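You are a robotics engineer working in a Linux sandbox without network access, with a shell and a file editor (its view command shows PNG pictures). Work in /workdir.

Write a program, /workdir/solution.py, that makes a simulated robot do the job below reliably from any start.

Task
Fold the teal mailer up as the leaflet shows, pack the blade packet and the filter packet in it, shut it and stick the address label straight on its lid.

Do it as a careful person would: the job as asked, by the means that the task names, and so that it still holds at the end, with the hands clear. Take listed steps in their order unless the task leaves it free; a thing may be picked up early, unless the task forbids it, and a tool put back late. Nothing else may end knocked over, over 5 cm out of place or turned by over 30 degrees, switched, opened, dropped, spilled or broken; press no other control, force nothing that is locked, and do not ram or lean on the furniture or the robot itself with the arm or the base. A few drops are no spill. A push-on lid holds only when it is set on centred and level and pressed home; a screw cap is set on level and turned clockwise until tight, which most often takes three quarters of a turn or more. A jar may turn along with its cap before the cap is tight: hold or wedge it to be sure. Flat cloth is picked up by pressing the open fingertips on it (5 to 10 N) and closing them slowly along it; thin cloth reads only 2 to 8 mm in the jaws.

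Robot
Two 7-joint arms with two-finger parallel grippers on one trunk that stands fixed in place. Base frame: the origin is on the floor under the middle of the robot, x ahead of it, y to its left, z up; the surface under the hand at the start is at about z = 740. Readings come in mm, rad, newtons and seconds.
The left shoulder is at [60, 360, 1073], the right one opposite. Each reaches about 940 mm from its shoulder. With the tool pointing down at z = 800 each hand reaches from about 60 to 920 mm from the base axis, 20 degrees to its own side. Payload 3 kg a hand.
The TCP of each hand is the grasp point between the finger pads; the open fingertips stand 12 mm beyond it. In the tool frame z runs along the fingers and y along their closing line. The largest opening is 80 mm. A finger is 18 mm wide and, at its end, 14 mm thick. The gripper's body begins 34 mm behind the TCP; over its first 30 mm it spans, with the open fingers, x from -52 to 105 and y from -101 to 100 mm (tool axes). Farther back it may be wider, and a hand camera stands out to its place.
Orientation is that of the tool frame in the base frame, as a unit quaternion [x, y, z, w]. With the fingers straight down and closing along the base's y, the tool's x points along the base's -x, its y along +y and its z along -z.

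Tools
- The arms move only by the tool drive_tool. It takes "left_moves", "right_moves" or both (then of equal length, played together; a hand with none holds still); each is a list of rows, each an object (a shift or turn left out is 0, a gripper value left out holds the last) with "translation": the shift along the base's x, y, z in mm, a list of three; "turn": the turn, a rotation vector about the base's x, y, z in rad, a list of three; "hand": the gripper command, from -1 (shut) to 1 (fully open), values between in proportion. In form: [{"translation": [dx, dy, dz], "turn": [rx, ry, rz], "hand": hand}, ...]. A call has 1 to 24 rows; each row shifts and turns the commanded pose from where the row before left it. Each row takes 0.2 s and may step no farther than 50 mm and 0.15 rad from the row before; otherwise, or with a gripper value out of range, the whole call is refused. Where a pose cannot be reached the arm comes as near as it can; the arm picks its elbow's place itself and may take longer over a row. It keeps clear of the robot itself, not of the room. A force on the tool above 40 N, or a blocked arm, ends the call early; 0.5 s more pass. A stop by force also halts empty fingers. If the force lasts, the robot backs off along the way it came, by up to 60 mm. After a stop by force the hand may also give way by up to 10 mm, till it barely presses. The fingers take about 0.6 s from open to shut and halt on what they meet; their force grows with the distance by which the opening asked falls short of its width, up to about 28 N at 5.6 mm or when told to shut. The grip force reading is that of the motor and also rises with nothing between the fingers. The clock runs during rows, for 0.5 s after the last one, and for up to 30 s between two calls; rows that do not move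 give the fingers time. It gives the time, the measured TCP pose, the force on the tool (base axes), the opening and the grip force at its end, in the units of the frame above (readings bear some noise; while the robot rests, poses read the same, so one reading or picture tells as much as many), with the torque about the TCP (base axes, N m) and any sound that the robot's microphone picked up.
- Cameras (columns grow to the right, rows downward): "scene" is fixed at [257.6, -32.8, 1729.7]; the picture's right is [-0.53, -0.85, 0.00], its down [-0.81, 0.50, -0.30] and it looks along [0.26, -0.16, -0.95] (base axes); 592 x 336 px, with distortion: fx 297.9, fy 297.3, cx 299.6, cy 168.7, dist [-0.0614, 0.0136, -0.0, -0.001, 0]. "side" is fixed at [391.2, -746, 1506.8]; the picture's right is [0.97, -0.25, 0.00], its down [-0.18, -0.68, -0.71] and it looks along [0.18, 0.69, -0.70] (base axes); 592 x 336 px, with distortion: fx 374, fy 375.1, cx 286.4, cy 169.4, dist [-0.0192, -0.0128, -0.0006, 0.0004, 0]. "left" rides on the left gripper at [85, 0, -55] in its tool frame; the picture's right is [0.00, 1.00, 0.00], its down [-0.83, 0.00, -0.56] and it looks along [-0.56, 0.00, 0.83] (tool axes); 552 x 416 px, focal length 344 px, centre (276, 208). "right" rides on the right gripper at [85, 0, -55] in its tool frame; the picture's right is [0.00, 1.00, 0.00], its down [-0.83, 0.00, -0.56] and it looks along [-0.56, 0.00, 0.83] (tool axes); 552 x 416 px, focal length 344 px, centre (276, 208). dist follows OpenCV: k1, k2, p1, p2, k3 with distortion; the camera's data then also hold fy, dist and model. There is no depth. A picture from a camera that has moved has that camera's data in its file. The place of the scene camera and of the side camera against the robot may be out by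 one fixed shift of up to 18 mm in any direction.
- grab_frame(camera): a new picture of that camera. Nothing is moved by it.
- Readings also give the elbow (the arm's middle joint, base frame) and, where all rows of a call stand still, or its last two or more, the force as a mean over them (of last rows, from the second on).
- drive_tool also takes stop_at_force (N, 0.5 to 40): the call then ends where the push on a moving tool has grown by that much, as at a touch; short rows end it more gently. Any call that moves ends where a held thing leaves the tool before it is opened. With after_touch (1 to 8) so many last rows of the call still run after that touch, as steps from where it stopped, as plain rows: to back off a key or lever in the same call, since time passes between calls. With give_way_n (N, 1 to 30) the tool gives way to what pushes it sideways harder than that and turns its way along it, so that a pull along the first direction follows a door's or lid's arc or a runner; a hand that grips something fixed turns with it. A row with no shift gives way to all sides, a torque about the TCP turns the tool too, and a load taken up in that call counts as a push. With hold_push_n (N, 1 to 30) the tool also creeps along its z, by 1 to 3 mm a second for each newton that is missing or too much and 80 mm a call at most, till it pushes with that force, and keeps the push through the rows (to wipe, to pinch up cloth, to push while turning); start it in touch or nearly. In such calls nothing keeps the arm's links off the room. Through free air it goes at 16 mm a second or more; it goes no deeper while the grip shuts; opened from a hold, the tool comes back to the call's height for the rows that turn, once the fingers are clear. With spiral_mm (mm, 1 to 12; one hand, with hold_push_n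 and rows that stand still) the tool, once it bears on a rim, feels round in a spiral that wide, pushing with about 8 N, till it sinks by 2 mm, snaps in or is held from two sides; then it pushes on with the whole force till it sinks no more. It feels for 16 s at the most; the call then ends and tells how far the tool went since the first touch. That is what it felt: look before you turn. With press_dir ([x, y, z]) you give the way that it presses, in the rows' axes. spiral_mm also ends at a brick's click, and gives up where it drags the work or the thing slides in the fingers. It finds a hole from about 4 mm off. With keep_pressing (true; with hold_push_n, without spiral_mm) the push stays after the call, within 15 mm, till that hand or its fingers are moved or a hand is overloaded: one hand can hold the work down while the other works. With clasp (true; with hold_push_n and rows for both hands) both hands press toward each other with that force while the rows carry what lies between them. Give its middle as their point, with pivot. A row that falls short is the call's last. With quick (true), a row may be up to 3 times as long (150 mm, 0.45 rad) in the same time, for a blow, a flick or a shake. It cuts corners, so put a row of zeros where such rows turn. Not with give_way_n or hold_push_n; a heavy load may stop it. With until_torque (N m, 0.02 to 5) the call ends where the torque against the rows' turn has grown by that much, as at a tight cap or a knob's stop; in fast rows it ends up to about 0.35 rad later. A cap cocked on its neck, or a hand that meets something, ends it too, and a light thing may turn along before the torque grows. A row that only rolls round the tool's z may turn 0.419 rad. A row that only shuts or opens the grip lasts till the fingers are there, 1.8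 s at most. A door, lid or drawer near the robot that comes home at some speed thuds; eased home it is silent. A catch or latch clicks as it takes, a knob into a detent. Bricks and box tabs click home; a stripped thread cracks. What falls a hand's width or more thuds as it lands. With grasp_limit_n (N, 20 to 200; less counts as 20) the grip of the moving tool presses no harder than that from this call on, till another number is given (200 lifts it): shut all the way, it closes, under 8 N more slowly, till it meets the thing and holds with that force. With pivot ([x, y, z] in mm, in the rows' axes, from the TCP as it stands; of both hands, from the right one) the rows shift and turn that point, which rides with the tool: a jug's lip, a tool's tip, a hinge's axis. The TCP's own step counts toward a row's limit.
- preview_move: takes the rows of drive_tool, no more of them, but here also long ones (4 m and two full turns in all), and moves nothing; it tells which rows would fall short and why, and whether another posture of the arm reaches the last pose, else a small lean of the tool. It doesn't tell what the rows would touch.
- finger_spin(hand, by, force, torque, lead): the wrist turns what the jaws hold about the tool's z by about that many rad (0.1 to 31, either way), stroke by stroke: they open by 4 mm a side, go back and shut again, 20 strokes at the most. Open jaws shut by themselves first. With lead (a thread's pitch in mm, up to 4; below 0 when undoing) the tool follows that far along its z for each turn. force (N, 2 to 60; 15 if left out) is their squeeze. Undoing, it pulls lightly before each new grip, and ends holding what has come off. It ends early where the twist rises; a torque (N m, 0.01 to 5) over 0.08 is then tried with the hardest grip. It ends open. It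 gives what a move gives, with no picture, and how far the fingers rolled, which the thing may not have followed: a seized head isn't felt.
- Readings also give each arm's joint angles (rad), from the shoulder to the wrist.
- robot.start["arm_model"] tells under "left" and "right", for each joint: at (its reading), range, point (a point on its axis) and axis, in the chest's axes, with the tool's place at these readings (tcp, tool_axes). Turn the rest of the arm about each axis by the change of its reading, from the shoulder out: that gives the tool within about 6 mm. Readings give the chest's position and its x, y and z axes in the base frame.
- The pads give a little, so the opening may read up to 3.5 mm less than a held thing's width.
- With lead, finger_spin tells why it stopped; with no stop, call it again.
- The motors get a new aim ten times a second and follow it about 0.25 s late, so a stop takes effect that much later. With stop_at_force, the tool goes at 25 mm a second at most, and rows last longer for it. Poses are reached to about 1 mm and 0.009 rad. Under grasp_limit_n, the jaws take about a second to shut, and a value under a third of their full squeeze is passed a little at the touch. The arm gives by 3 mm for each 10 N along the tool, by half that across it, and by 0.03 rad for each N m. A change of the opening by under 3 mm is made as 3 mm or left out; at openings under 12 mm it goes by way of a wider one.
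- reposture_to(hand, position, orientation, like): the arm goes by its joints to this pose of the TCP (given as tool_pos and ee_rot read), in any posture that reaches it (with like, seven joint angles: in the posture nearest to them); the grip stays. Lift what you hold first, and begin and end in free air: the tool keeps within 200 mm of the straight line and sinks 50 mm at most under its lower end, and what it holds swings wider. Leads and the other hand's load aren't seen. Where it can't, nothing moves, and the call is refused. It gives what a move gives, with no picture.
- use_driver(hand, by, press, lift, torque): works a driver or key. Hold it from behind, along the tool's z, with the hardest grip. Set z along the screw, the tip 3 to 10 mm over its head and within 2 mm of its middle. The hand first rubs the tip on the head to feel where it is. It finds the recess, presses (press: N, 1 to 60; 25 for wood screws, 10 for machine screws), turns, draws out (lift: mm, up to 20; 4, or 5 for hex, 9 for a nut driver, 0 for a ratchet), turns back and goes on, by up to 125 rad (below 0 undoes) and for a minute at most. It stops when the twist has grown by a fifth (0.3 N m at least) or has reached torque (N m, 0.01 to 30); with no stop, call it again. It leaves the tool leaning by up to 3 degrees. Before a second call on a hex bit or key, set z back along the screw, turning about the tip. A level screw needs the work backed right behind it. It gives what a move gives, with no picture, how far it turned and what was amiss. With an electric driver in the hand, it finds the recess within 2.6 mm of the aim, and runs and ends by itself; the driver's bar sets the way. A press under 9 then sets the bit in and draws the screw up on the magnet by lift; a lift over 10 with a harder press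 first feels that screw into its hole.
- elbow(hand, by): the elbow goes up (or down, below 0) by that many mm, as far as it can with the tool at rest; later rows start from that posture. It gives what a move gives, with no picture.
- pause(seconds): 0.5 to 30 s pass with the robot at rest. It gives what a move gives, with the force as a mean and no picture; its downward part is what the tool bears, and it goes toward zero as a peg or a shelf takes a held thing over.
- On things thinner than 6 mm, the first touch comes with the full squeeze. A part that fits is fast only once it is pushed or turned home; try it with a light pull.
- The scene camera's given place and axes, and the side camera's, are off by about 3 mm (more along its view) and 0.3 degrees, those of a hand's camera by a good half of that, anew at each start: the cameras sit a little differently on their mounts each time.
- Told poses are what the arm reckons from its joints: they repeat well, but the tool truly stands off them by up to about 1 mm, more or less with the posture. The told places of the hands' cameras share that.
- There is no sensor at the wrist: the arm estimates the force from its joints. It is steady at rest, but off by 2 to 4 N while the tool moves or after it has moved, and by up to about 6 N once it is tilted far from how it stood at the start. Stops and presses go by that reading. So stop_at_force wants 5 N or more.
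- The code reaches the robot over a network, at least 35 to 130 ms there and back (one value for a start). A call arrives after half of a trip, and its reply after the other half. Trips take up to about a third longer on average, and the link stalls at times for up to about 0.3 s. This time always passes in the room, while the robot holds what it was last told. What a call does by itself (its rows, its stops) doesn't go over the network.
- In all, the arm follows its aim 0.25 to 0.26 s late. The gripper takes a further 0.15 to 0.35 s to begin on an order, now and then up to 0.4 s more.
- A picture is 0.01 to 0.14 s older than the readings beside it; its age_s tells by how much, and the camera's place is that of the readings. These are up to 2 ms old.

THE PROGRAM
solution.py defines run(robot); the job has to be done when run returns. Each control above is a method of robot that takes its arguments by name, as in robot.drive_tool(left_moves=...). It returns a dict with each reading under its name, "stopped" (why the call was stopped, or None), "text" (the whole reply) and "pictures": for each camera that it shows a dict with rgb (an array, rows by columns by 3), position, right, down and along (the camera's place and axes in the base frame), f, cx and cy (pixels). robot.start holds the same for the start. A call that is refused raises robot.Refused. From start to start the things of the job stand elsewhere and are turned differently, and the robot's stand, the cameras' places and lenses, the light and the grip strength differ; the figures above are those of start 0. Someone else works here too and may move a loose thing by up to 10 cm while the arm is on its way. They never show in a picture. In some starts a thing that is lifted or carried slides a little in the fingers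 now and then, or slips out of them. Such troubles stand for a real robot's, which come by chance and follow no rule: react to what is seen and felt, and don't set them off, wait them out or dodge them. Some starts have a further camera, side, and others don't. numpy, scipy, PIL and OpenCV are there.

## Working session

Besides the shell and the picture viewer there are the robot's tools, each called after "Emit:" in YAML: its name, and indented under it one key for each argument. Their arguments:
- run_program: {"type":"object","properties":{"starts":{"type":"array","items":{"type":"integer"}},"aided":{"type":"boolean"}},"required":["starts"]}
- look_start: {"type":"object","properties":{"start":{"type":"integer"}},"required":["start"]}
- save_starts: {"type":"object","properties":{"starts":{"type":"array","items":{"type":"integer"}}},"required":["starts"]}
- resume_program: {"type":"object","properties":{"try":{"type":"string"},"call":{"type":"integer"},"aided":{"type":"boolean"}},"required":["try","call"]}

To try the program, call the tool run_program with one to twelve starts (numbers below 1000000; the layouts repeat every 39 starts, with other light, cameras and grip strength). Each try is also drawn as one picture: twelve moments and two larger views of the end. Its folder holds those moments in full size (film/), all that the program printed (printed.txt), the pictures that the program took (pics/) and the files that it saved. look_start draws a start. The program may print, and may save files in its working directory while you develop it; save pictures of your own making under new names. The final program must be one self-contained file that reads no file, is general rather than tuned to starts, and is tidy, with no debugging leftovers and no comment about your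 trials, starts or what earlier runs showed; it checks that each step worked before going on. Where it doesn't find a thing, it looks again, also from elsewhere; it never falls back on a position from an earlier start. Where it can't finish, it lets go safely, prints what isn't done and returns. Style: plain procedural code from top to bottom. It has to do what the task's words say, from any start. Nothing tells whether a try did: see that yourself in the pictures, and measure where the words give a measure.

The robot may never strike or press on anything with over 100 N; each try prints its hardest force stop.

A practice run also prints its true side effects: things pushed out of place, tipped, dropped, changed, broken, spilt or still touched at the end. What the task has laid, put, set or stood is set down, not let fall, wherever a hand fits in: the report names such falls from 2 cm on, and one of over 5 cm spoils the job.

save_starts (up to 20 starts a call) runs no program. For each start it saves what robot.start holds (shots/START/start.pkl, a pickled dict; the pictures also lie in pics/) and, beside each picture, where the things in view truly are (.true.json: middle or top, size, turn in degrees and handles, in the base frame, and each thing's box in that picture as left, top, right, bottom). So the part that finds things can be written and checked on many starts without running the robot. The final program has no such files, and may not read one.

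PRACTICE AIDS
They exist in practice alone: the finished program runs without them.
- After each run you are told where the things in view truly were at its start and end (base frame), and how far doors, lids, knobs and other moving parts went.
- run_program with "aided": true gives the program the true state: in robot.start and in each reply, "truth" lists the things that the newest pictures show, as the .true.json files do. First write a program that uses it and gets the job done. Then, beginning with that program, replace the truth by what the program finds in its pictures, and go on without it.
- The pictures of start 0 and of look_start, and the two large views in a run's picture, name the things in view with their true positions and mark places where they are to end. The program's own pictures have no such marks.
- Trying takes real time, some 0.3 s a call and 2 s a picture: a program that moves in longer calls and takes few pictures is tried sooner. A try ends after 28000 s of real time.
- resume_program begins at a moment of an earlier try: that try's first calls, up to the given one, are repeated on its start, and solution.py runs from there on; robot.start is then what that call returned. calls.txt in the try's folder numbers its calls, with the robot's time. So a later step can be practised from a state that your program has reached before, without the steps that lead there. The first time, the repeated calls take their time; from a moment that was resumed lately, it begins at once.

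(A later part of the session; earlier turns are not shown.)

```bash
cd /workdir; ls; cat dev/lib.py
```

```text
__pycache__
dev
out
pics
runs
shots
solution.py
start0
tools
import numpy as np, cv2, json, os
from scipy.spatial.transform import Rotation as Rot, Slerp
S={}
HANDS=('left','right')
def A(*x): return np.array(x,float)
def unit(v): v=np.array(v,float); return v/np.linalg.norm(v)
def init(robot):
    S['robot']=robot; S['pressed']=set(); note(robot.start); S['grip']={'left':None,'right':None}
    sync()
def note(r):
    if 'left_tool_pos' in r: S['last']=r
    if 'truth' in r: S['truth']=r['truth']
    S['ncall']=S.get('ncall',-1)+1
    return r
def meas(h):
    r=S['last']; return np.array(r[h+'_tool_pos'],float),Rot.from_quat(r[h+'_ee_rot'])
def sync(hs=HANDS):
    for h in hs: S[h]=meas(h)
def force(h): return np.array(S['last'][h+'_ft_force'])
def T(name):
    for t in S['truth']:
        if t['name']==name or t['name']=='teal mailer '+name: return t
def angles():
    return ' '.join('%s=%.0f'%(''.join(w[0] for w in t['name'].split()[2:]) if t['name']!='teal mailer lid' else 'lid',t['now']) for t in sorted(S['truth'],key=lambda t:t['name']) if 'now' in t and 'mailer' in t['name'] and abs(t['now'])>2.5)
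def set_frame(c,yaw):
    S['c']=A(c[0],c[1],740); S['Rm']=Rot.from_euler('z',yaw,degrees=True)
def W(p): return S['c']+S['Rm'].apply(p)
def M(p): return S['Rm'].inv().apply(np.array(p)-S['c'])
def ori(z,x):
    "tool orientation in the mailer frame from approach z and rough x"
    z=unit(z); x=np.array(x,float); x=unit(x-z*(x@z))
    return Rot.from_matrix(np.c_[x,np.cross(z,x),z])
def pose(p,R,tip=(0,0,0)):
    "base-frame TCP pose that puts the tool point tip at mailer point p"
    Rw=S['Rm']*R
    return W(p)-Rw.apply(tip),Rw
def rows_for(h,wps,ns):
    p,R=S[h]; rows=[]
    for w,n in zip(wps,ns):
        if w is None: rows+=[{} for _ in range(n)]; continue
        dp=(w[0]-p)/n; dv=(w[1]*R.inv()).as_rotvec()/n
        for i in range(n):
            row={'translation':dp.tolist(),'turn':dv.tolist()}
            if len(w)>2 and w[2] is not None: row['hand']=float(np.clip(w[2]/40-1,-1,1))
            rows.append(row)
        p,R=w[0],w[1]
    return rows,(p,R)
def move(left=None,right=None,step=40,turn=0.13,hold=0,quiet=False,**kw):
    plan={h:(w if isinstance(w,list) else [w]) for h,w in(('left',left),('right',right)) if w is not None}
    m=max(len(w) for w in plan.values()); ns=[1]*m
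    for h,wps in plan.items():
        wps+=[None]*(m-len(wps)); p,R=S[h]
        for i,w in enumerate(wps):
            if w is None: continue
            ns[i]=max(ns[i],int(np.ceil(np.linalg.norm(w[0]-p)/step)),int(np.ceil((w[1]*R.inv()).magnitude()/turn))); p,R=w[0],w[1]
    rows={};end={}
    for h in plan: rows[h],end[h]=rows_for(h,plan[h],ns); rows[h]+=[{}]*hold
    N=sum(ns)+hold
    for k in range(0,N,24):
        r=note(S['robot'].drive_tool(**{h+'_moves':rows[h][k:k+24] for h in plan},**kw))
        if r['stopped']: break
    if r['stopped']:
        sync(plan); print('  STOP',r['stopped'][:70]); S['stops']=S.get('stops',0)+1
        if S['stops']>2: show('abort'); raise SystemExit
    else:
        for h in plan:
            S[h]=end[h]
            if h in S['pressed'] and np.linalg.norm(force(h))<6 and not kw.get('hold_push_n'): S['pressed'].discard(h); sync([h])
    for h in plan:
        e=meas(h)[0]-S[h][0]; a=(meas(h)[1]*S[h][1].inv()).magnitude()
        if np.linalg.norm(e)>4 or a>0.04: print('  SHORT',h,np.round(S['Rm'].inv().apply(e),1),round(a,3),extra(r)) if not quiet else None
    if 'sound' in r['text']: print('  ',extra(r))
    return r
def extra(r):
    return [l for l in r['text'].split('\n') if not l.startswith(('stops so far','stopped in','time:','left_','right_','chest ','left joints allow','right joints allow'))]
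def show(tag='',hs=HANDS):
    s=tag
    for h in hs:
        p,R=meas(h); s+=' | %s tip%s F%s g%.1f'%(h[0],np.round(M(p+R.apply([0,0,12])),1).tolist(),np.round(S['Rm'].inv().apply(force(h)),1).tolist(),S['last'][h+'_finger_gap'])
    m=T('teal mailer')
    if m: s+=' | box%s y%s t%s'%(np.round(M(m['centre'])).astype(int).tolist(),m['yaw'],m['tilt'])
    print('%.1f'%S['last']['time'],s,'|',angles())
    with open('log.jsonl','a') as f: f.write(json.dumps({'tag':tag,'n':S['ncall'],'truth':S.get('truth'),'c':S['c'].tolist(),'Rm':S['Rm'].as_quat().tolist(),**{k:v for k,v in S['last'].items() if k.startswith(('left_','right_'))}})+'\n')
def pic(c):
    return note(S['robot'].grab_frame(camera=c))
def pause(t=0.5): return note(S['robot'].pause(seconds=t))
def lean(deg,az):
    "approach vector of a tool whose body leans deg towards azimuth az"
    d,a=np.radians(deg),np.radians(az); return A(-np.sin(d)*np.cos(a),-np.sin(d)*np.sin(a),-np.cos(d))
TIP=A(0,0,12)
def refit():
    "frame from the truth"
    m=T('teal mailer'); yaw=m['yaw']
    for n,s in(('right outer wall',1),('left outer wall',-1)):
        pass
    a,b=T('right outer wall'),T('left outer wall')
    if a and b:
        d=np.array(a['pivot'])-b['pivot']; yaw=np.degrees(np.arctan2(d[1],d[0]))
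    set_frame(m['centre'],yaw)
def ang(n):
    t=T(n); return t['now'] if t else None
def press(h,n,dirn=(0,0,-1),rows=4,keep=False):
    r=note(S['robot'].drive_tool(**{h+'_moves':[{}]*rows},hold_push_n=n,press_dir=S['Rm'].apply(dirn).tolist(),keep_pressing=keep))
    if r['stopped'] or extra(r): print('  press',r['stopped'],extra(r))
    sync([h]); S['pressed'].add(h); return r
def tipat(p,n,R,g=0):
    "pose with the fingertips' end face centred over p and just touching the plane through p that is pushed along n"
    n=unit(n); k=R.inv().apply(n); h=9*abs(k[0])+(14+g/2)*abs(k[1])
    return pose(np.array(p,float)-n*h,R,TIP)
def rectp(u0,u1,v0,v1): return [(u0,v0),(u1,v0),(u1,v1),(u0,v1)]
PAN={'base':(None,None,None,rectp(-87,87,-53,53)),
 'fw':('base',(0,-54),(-1,0),rectp(-85,85,-112,-55)),
 'bw':('base',(0,54),(1,0),rectp(-85,85,55,111)),
 'lid':('bw',(0,112),(1,0),rectp(-77,77,113,216)),
 'tf':('lid',(0,216.6),(1,0),[(-72,218),(72,218),(72,252),(58,267),(-58,267),(-72,252)])}
for s,n in((1,'r'),(-1,'l')):
    mir=lambda p:[(s*x,y) for x,y in p]
    PAN[n+'fe']=('fw',(s*85,0),(0,-s),mir([(86,-57),(133,-57),(133,-95),(110,-108),(86,-110)]))
    PAN[n+'be']=('bw',(s*85,0),(0,-s),mir([(86,57),(133,57),(133,95),(110,108),(86,110)]))
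    PAN[n+'ow']=('base',(s*88.2,0),(0,-s),mir(rectp(89,146,-55,55)))
    PAN[n+'wt']=(n+'ow',(s*146.3,0),(0,-s),mir(rectp(146.3,153.1,-51,51)))
    PAN[n+'iw']=(n+'wt',(s*153.1,0),(0,-s),mir([(154,-51),(208,-47),(208,47),(154,51)]))
    PAN[n+'lw']=('lid',(s*77,0),(0,-s),mir([(78,114),(90,118),(100,124),(112,138),(125,161),(125,195),(78,210)]))
def frame(name,ang):
    par,pv,ax,_=PAN[name]
    if par is None: return Rot.identity(),A(0,0,1.5)
    R0,t0=frame(par,ang); R=Rot.from_rotvec(np.radians(ang.get(name,0))*A(*ax,0)); p=A(*pv,0)
    return R0*R,t0+R0.apply(p-R.apply(p))
def finger_points(g=0):
    P=[]
    for z in np.arange(12,-25,-1.5):
        w=14+max(0,-6-z)*12/18; d=9+max(0,-6-z)/9
        P+=[(x*d,y*(w+g/2),z-12) for x in np.linspace(-1,1,7) for y in np.linspace(-1,1,9) if abs(x)==1 or abs(y)==1]
    return np.array(P)
def touch(name,ang,spot,R,face=-1,gap=0):
    "fingertip position (mailer frame) that just touches the panel's outer (-1) or inner (+1) face with its centre over spot"
    Rp,tp=frame(name,ang); Q=(Rp.inv()*R).apply(finger_points())+A(*spot,0)
    poly=np.array(PAN[name][3],np.float32)
    on=[cv2.pointPolygonTest(poly,(float(q[0]),float(q[1])),False)>=0 for q in Q]
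    return tp+Rp.apply(A(*spot,face*(1.5+gap+(-face*Q[on,2]).max())))
def at(p,R,g=None): return (*pose(p,R,TIP),g)
def tip(h):
    p,R=S[h]; return M(p+R.apply(TIP))
def rot(h): return S['Rm'].inv()*S[h][1]
def shift(h,d,g=None): return (S[h][0]+S['Rm'].apply(d),S[h][1],g)
DOWN=ori([0,0,-1],[0,-1,0])
def hold(h,p,R,n=20,g=None,keep=True):
    "press on the card under fingertip position p"
    low=R.apply(finger_points(S['last'][h+'_finger_gap'] if g is None else g))[:,2].min()
    move(**{h:at(A(p[0],p[1],3-low+3),R,g)},step=25)
    press(h,n,rows=6,keep=keep)
def drag(h,c,yaw,n=8):
    "slide the pressed blank to centre c, yaw"
    p,R=tip(h),rot(h); set_frame(c,yaw)
    move(**{h:at(p,R)},step=8,turn=0.05,hold_push_n=n,press_dir=[0,0,-1],quiet=True); sync([h])

OUT={'left':-1,'right':1}
def side(h): return OUT[h]*(1 if S['Rm'].apply([1,0,0])[1]<0 else -1)
def yaw(): return S['Rm'].as_euler('zyx',degrees=True)[0]
OTHER={'left':'right','right':'left'}
def tool(cam,lean=0,toward=0,s=1):
    "camera azimuth, lean and its azimuth in the mailer frame; s=-1 mirrors"
    if s<0: cam,toward=180-cam,180-toward
    c,t=np.radians([cam,toward])
    return Rot.from_rotvec(np.radians(lean)*A(-np.sin(t),np.cos(t),0))*ori([0,0,-1],[np.cos(c),np.sin(c),0])
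HOME=Rot.from_quat([0,1,0,0])
def split(h,R):
    "swing and twist from the home orientation, the twist within the wrist's range"
    x,y,z,w=(R*HOME.inv()).as_quat(); t=2*np.arctan2(z,w)*OUT[h]; t=((t+2.1)%(2*np.pi)-2.1)*OUT[h]
    return (R*HOME.inv()*Rot.from_rotvec([0,0,-t])).as_rotvec(),t
def swing(h,w):
    "waypoints to w that turn the wrist the way it can go"
    (p0,R0),(p1,R1)=S[h],w[:2]; (a0,t0),(a1,t1)=split(h,R0),split(h,R1)
    n=int(max(np.linalg.norm(p1-p0)/45,(abs(t1-t0)+np.linalg.norm(a1-a0))/0.14))+1
    return [(p0+k*(p1-p0),Rot.from_rotvec(a0+k*(a1-a0))*Rot.from_rotvec([0,0,t0+k*(t1-t0)])*HOME,w[2]) for k in np.arange(1,n+1)/n]
def fly(**plan): return move(**{h:swing(h,w) for h,w in plan.items()},step=48,turn=0.148)
def turned(h,pivot,rotvec,g=None):
    Q=Rot.from_rotvec(np.radians(rotvec)); return at(A(*pivot)+Q.apply(tip(h)-pivot),Q*rot(h),g)
```

```bash
cd /workdir; cat dev/ops.py; echo ------; cat dev/c.py; ls dev tools runs
```

```text
def slide(n=5,**plan):
    move(**plan,step=5,turn=0.05,hold_push_n=n,press_dir=[0,0,-1],quiet=True); sync(plan); S['pressed']|=set(plan)
def pn(h,k): return 'lr'[side(h)>0]+k
def point(name,ang,spot,off=0):
    R,t=frame(name,ang); return t+R.apply(A(*spot,off))
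def to_edge(c,yw):
    e=1 if yw<0 else -1
    R={h:ori([0,0,-1],[-side(h),0,0]) for h in HANDS}
    corner={h:A(side(h)*143.5,69*e,0) for h in HANDS}
    off={h:A(side(h)*6,6*e,0) for h in HANDS}
    fly(**{h:at(corner[h]+off[h]+A(0,0,120),R[h],0) for h in HANDS})
    move(**{h:at(corner[h]+off[h]+A(0,0,2.5),R[h],0) for h in HANDS},step=20)
    r=note(S['robot'].drive_tool(left_moves=[{}]*5,right_moves=[{}]*5,hold_push_n=5,press_dir=[0,0,-1])); sync(); show('.down')
    def here(h): return at(A(*corner[h][:2],tip(h)[2]),R[h])
    slide(**{h:here(h) for h in HANDS}); show('.in')
    c0,y0=S['c'][:2].copy(),yaw(); way={h:[] for h in HANDS}
    for k in np.linspace(0,1,5)[1:]:
        set_frame(c0+k*(A(*c)-c0),y0+k*(yw-y0))
        for h in HANDS: way[h].append(here(h))
    slide(**way); show('pushed')
    move(**{h:[shift(h,off[h]*0.4+A(0,0,5)),shift(h,A(0,0,100))] for h in HANDS})
def hold_card(h,p,R,g,n=24):
    low=R.apply(finger_points(g))[:,2].min(); z=3-low
    fly(**{h:at(A(*p,z+90),R,g)}); move(**{h:at(A(*p,z+22),R)},step=25); move(**{h:at(A(*p,z+2),R)},step=4); press(h,n,rows=6,keep=True)
def sweep(h,name,st,spot,R,a,b,step=12,hold=2):
    move(**{h:[at(touch(name,{**st,name:t},spot,R),R) for t in np.linspace(a,b,int(abs(a-b)/9)+2)]},step=step,hold=hold); show('%s %d'%(name,b))
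def fold_at_edge(name):
    e,crease,tipv,top,back=(-1,-54,-112,137,82) if name=='fw' else (1,216.6,268,176,70)
    Rh=ori(lean(42,-90*e),[0,e,0]); Rf=ori(lean(44,90*e),[0,-e,0]); u=32*side('left')
    fly(left=at(A(u,tipv+e*23,90),Rf,0))
    hold_card('right',(12*side('right'),crease-e*back),Rh,80); show('held')
    move(left=[at(A(u,tipv+e*23,-18),Rf),at(A(u,tipv-e*9,-20),Rf)],step=15)
    spot=(u,tipv-e*12)
    def sw(a,b): move(left=[at(touch(name,{name:t},spot,Rf),Rf) for t in np.linspace(a,b,int(abs(a-b)/8)+2)],step=10,hold=2); show('%s %d'%(name,b))
    sw(0,60); sw(60,top); pause(16); sw(top,top*0.55)
    move(left=[shift('left',[0,25*e,10]),shift('left',[40*side('left'),40*e,120])],right=[shift('right',[0,0,30]),shift('right',[0,0,120])]); show('up')
def let_go(h,g=40):
    move(**{h:shift(h,[0,0,0],g)},hold=3); move(**{h:shift(h,-rot(h).apply([0,0,80]))})
def park(h): fly(**{h:(A(380,-OUT[h]*420,1080),HOME,None)})
def turn_round(h,name,c,yw):
    park(OTHER[h]); s=side(h); R=tool(180,0,0,s)
    p=A(-s*50,-60,30) if name=='fw' else A(-s*40,212,24)
    fly(**{h:at(p+A(0,0,90),R,44)}); move(**{h:at(p,R)},step=20); move(**{h:at(p,R,0)},hold=4); show('pinched',[h])
    up=A(0,0,180); move(**{h:at(p+up,R)},step=20); show('lifted',[h])
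    mid=A(0,45,0); m0,y0=W(mid),yaw(); set_frame(c,yw); m1=W(mid); y1=y0+((yw-y0)*OUT[h])%360*OUT[h]; way=[]
    for k in np.linspace(0,1,13)[1:]:
        y=y0+k*(y1-y0); set_frame(m0+k*(m1-m0)-Rot.from_euler('z',y,degrees=True).apply(mid),y); way.append(at(p+up,R))
    move(**{h:way},step=25,turn=0.1,hold=3); show('turned',[h])
    move(**{h:at(p,R)},step=15,hold=2); show('set',[h]); let_go(h); show('free',[h])
def about_u(d): return Rot.from_rotvec([np.radians(d),0,0])
def pinch_tuck(h,u,lean=20,tf=104):
    s=side(h); R=about_u(tf-90)*tool(0,lean,0,s); p=point('tf',{'tf':tf},(s*u,240))
    fly(**{h:at(p-R.apply([0,0,90]),R,44)}); move(**{h:at(p,R)},step=20)
    move(**{h:at(p,R,0)},hold=4); show('.pinched',[h])
def wing(h):
    s=side(h); o=OTHER[h]; n=pn(h,'lw'); Rh=tool(180,46,0,s)
    fly(**{h:at(A(s*190,150,140),tool(180,30,0,s),0)})
    pinch_tuck(o,20); flat=turned(o,(0,216.6,1.5),(8,0,0))
    move(**{o:shift(o,[0,0,45]),h:at(A(s*160,180,60),Rh)},step=15); show('lift')
    move(**{h:[at(A(s*150,180,10),Rh),at(A(s*111,180,10),Rh)]},step=12)
    move(**{o:flat},step=5); press(o,14,keep=True); show('down')
    def way(a,b): return [at(touch(n,{n:t},(s*114,np.interp(t,[40,90],[180,166])),Rh),Rh) for t in np.linspace(a,b,int(abs(a-b)/9)+2)]
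    move(**{h:way(45,100)},step=12); show('100'); move(**{h:way(100,156)},step=12); show('156'); pause(12); move(**{h:way(156,90)},step=15)
    move(**{h:[shift(h,[s*20,0,10]),shift(h,[s*50,0,100])]}); show('up')
def back_wall():
    pinch_tuck('left',5,10,90)
    hold_card('right',(25*side('right'),-24),tool(-90),70); show('held')
    p0,R0=tip('left')-A(0,216.6,1.5),rot('left')
    def grip(t,lam,turn):
        Q=Rot.from_rotvec([np.radians(turn),0,0]); return at(point('lid',{'bw':t,'lid':lam-t},(0,216.6))+Q.apply(p0),Q*R0)
    low=lambda t:-np.degrees(np.arcsin(58*np.sin(np.radians(t))/104.6))
    move(left=[grip(t,t,t*0.6) for t in(15,30,45)],step=15,hold=2); show('lift')
    move(left=[grip(t,l,max(l,0)*0.6) for t,l in((35,28),(22,13),(8,-1),(6,low(6)))],step=12,hold=2); show('low')
    move(left=[grip(t,low(t),0) for t in(12,20,30,45)],step=4,hold=2); show('tent')
    move(left=[grip(t,l,0) for t,l in((60,-24),(80,-20),(100,-10),(120,0),(136,6))],step=8,hold=2); show('over'); pause(15)
    move(left=[grip(t,l,0) for t,l in((120,6),(100,5),(80,4))],step=10,hold=2); show('back')
    let_go('left'); move(right=shift('right',[0,0,110]),step=25); show('free')
------
def hold_flap(h):
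    s=SIDE[h]; R=tool(0,15,0,s)
    fly(**{h:at(A(s*170,0,110),R,70)}); move(**{h:at(A(s*170,0,9),R)},step=25); press(h,22,rows=5,keep=True)
def front_ear(h):
    s=SIDE[h]; n=h[0]+'fe'; R=tool(-90,10,0,s); st={'fw':86}
    P=[touch(n,{**st,n:a},(s*122,-87),R,gap=(6 if a==0 else 0)) for a in(0,15,30,45,60,75,90,105,120,135)]
    fly(**{h:at(P[0]+A(0,0,80),R,0)}); move(**{h:at(P[0],R)},step=25); show('.ear0',[h])
    move(**{h:[at(p,R) for p in P[1:]]},step=12,hold=2); show('ear',[h])
    move(**{h:[at(p,R) for p in P[-2:3:-1]]+[at(P[4]+A(s*4,0,70),R)]},step=20); show('.ear up',[h])
def pinch_front(h,u):
    s=SIDE[h]; R=tool(0,0,0,s)
    fly(**{h:at(A(s*u,-60,120),R,40)}); move(**{h:[at(A(s*u,-60,36),R)]},step=20)
    move(**{h:at(A(s*u,-60,36),R,0)},hold=4); move(**{h:at(A(s*u,-56.5,36),tool(0,4,-90,s),0)},step=2); show('.pinched',[h])
def flap(h,far=208):
    s=SIDE[h]; o=OTHER[h]; v=-10
    def corner(u,z,lean=0,g=0):
        k=np.radians(lean); return at(A(s*(u+(14+g/2)*np.cos(k)),v,z-(14+g/2)*np.sin(k)),tool(-90,lean,0,s),g)
    def arc(r,a,lean): return corner(88+r*np.cos(np.radians(a)),r*np.sin(np.radians(a)),lean)
    fly(**{h:corner(225,110,45)})
    flat=(*S[o],None)
    move(**{o:turned(o,(-s*far,0,0),(0,-s*np.degrees(95/(far+208)),0)),h:corner(222,55,45)},step=12)
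    move(**{h:arc(106,31,45)},step=12); show('tilt'); pic('side')
    move(**{o:flat},step=5); press(o,8,rows=4,keep=True); show('down')
    move(**{h:[arc(104,a,45*(90-a)/60) for a in np.linspace(40,90,6)]},step=12); show('raised')
    way=[corner(72,98,0,10),corner(55,85,0,26),corner(42,68,0,42)]
    move(**{h:way},step=6); show('over')
    move(**{h:[corner(42,50,0,42),corner(48,36,0,34),corner(55,28,0,26)]},step=5); show('down')
    move(**{h:[corner(65,26,0,12),corner(71,26,0,0)]},step=2,hold=5); show('shut')
    move(**{h:corner(60,26,0,22)},hold=3); move(**{h:shift(h,[0,0,80])}); show('off')
def run(robot):
    init(robot); refit()
    if robot.start['time']>1:
        robot.reposture_to(hand='left',position=[480,200,930],orientation=[0,1,0,0],like=[.2,.3,.1,1.9,0,1,.35]); pause(); sync()
    pinch_front('right',62); press('right',10,keep=True); front_ear('left'); flap('left')
    move(left=at(A(-150,-10,130),tool(-90),0)); move(right=shift('right',[0,0,0],30),hold=3); show('free'); pic('left'); pic('side')
    move(right=shift('right',[0,0,90])); show('free')
    hold_flap('right'); move(left=at(A(-20,-30,120),tool(-90),0)); move(left=at(A(-20,-30,42),tool(-90)),step=20)
    for v in (-53,-57,-61): move(left=at(A(-20,v,42),tool(-90)),step=3,hold=3); show('.open',['left'])
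    move(left=at(A(-20,-40,42),tool(-90)),step=10,hold=3); show('.back',['left'])
    move(left=at(A(-20,0,170),tool(-90))); pic('left')
dev:
a.py
b.py
c.py
e1.py
e2.py
e3.py
e4.py
e5.py
lib.py
ops.py

runs:
003_start31
004_start31
005_start31
006_start31
007_start31
008_start31
009_start31
010_start31
011_start31
012_start31
013_start31
014_start31
015_start31
016_start31
017_start31
018_start31
019_start31
020_start31
021_start31
022_start31
023_start31
024_start31
025_start31
026_start31

tools:
dry.py
geo.py
geom.py
kin.py
mk
mont.py
rect.py
sim.py
summ.py
top.py
```

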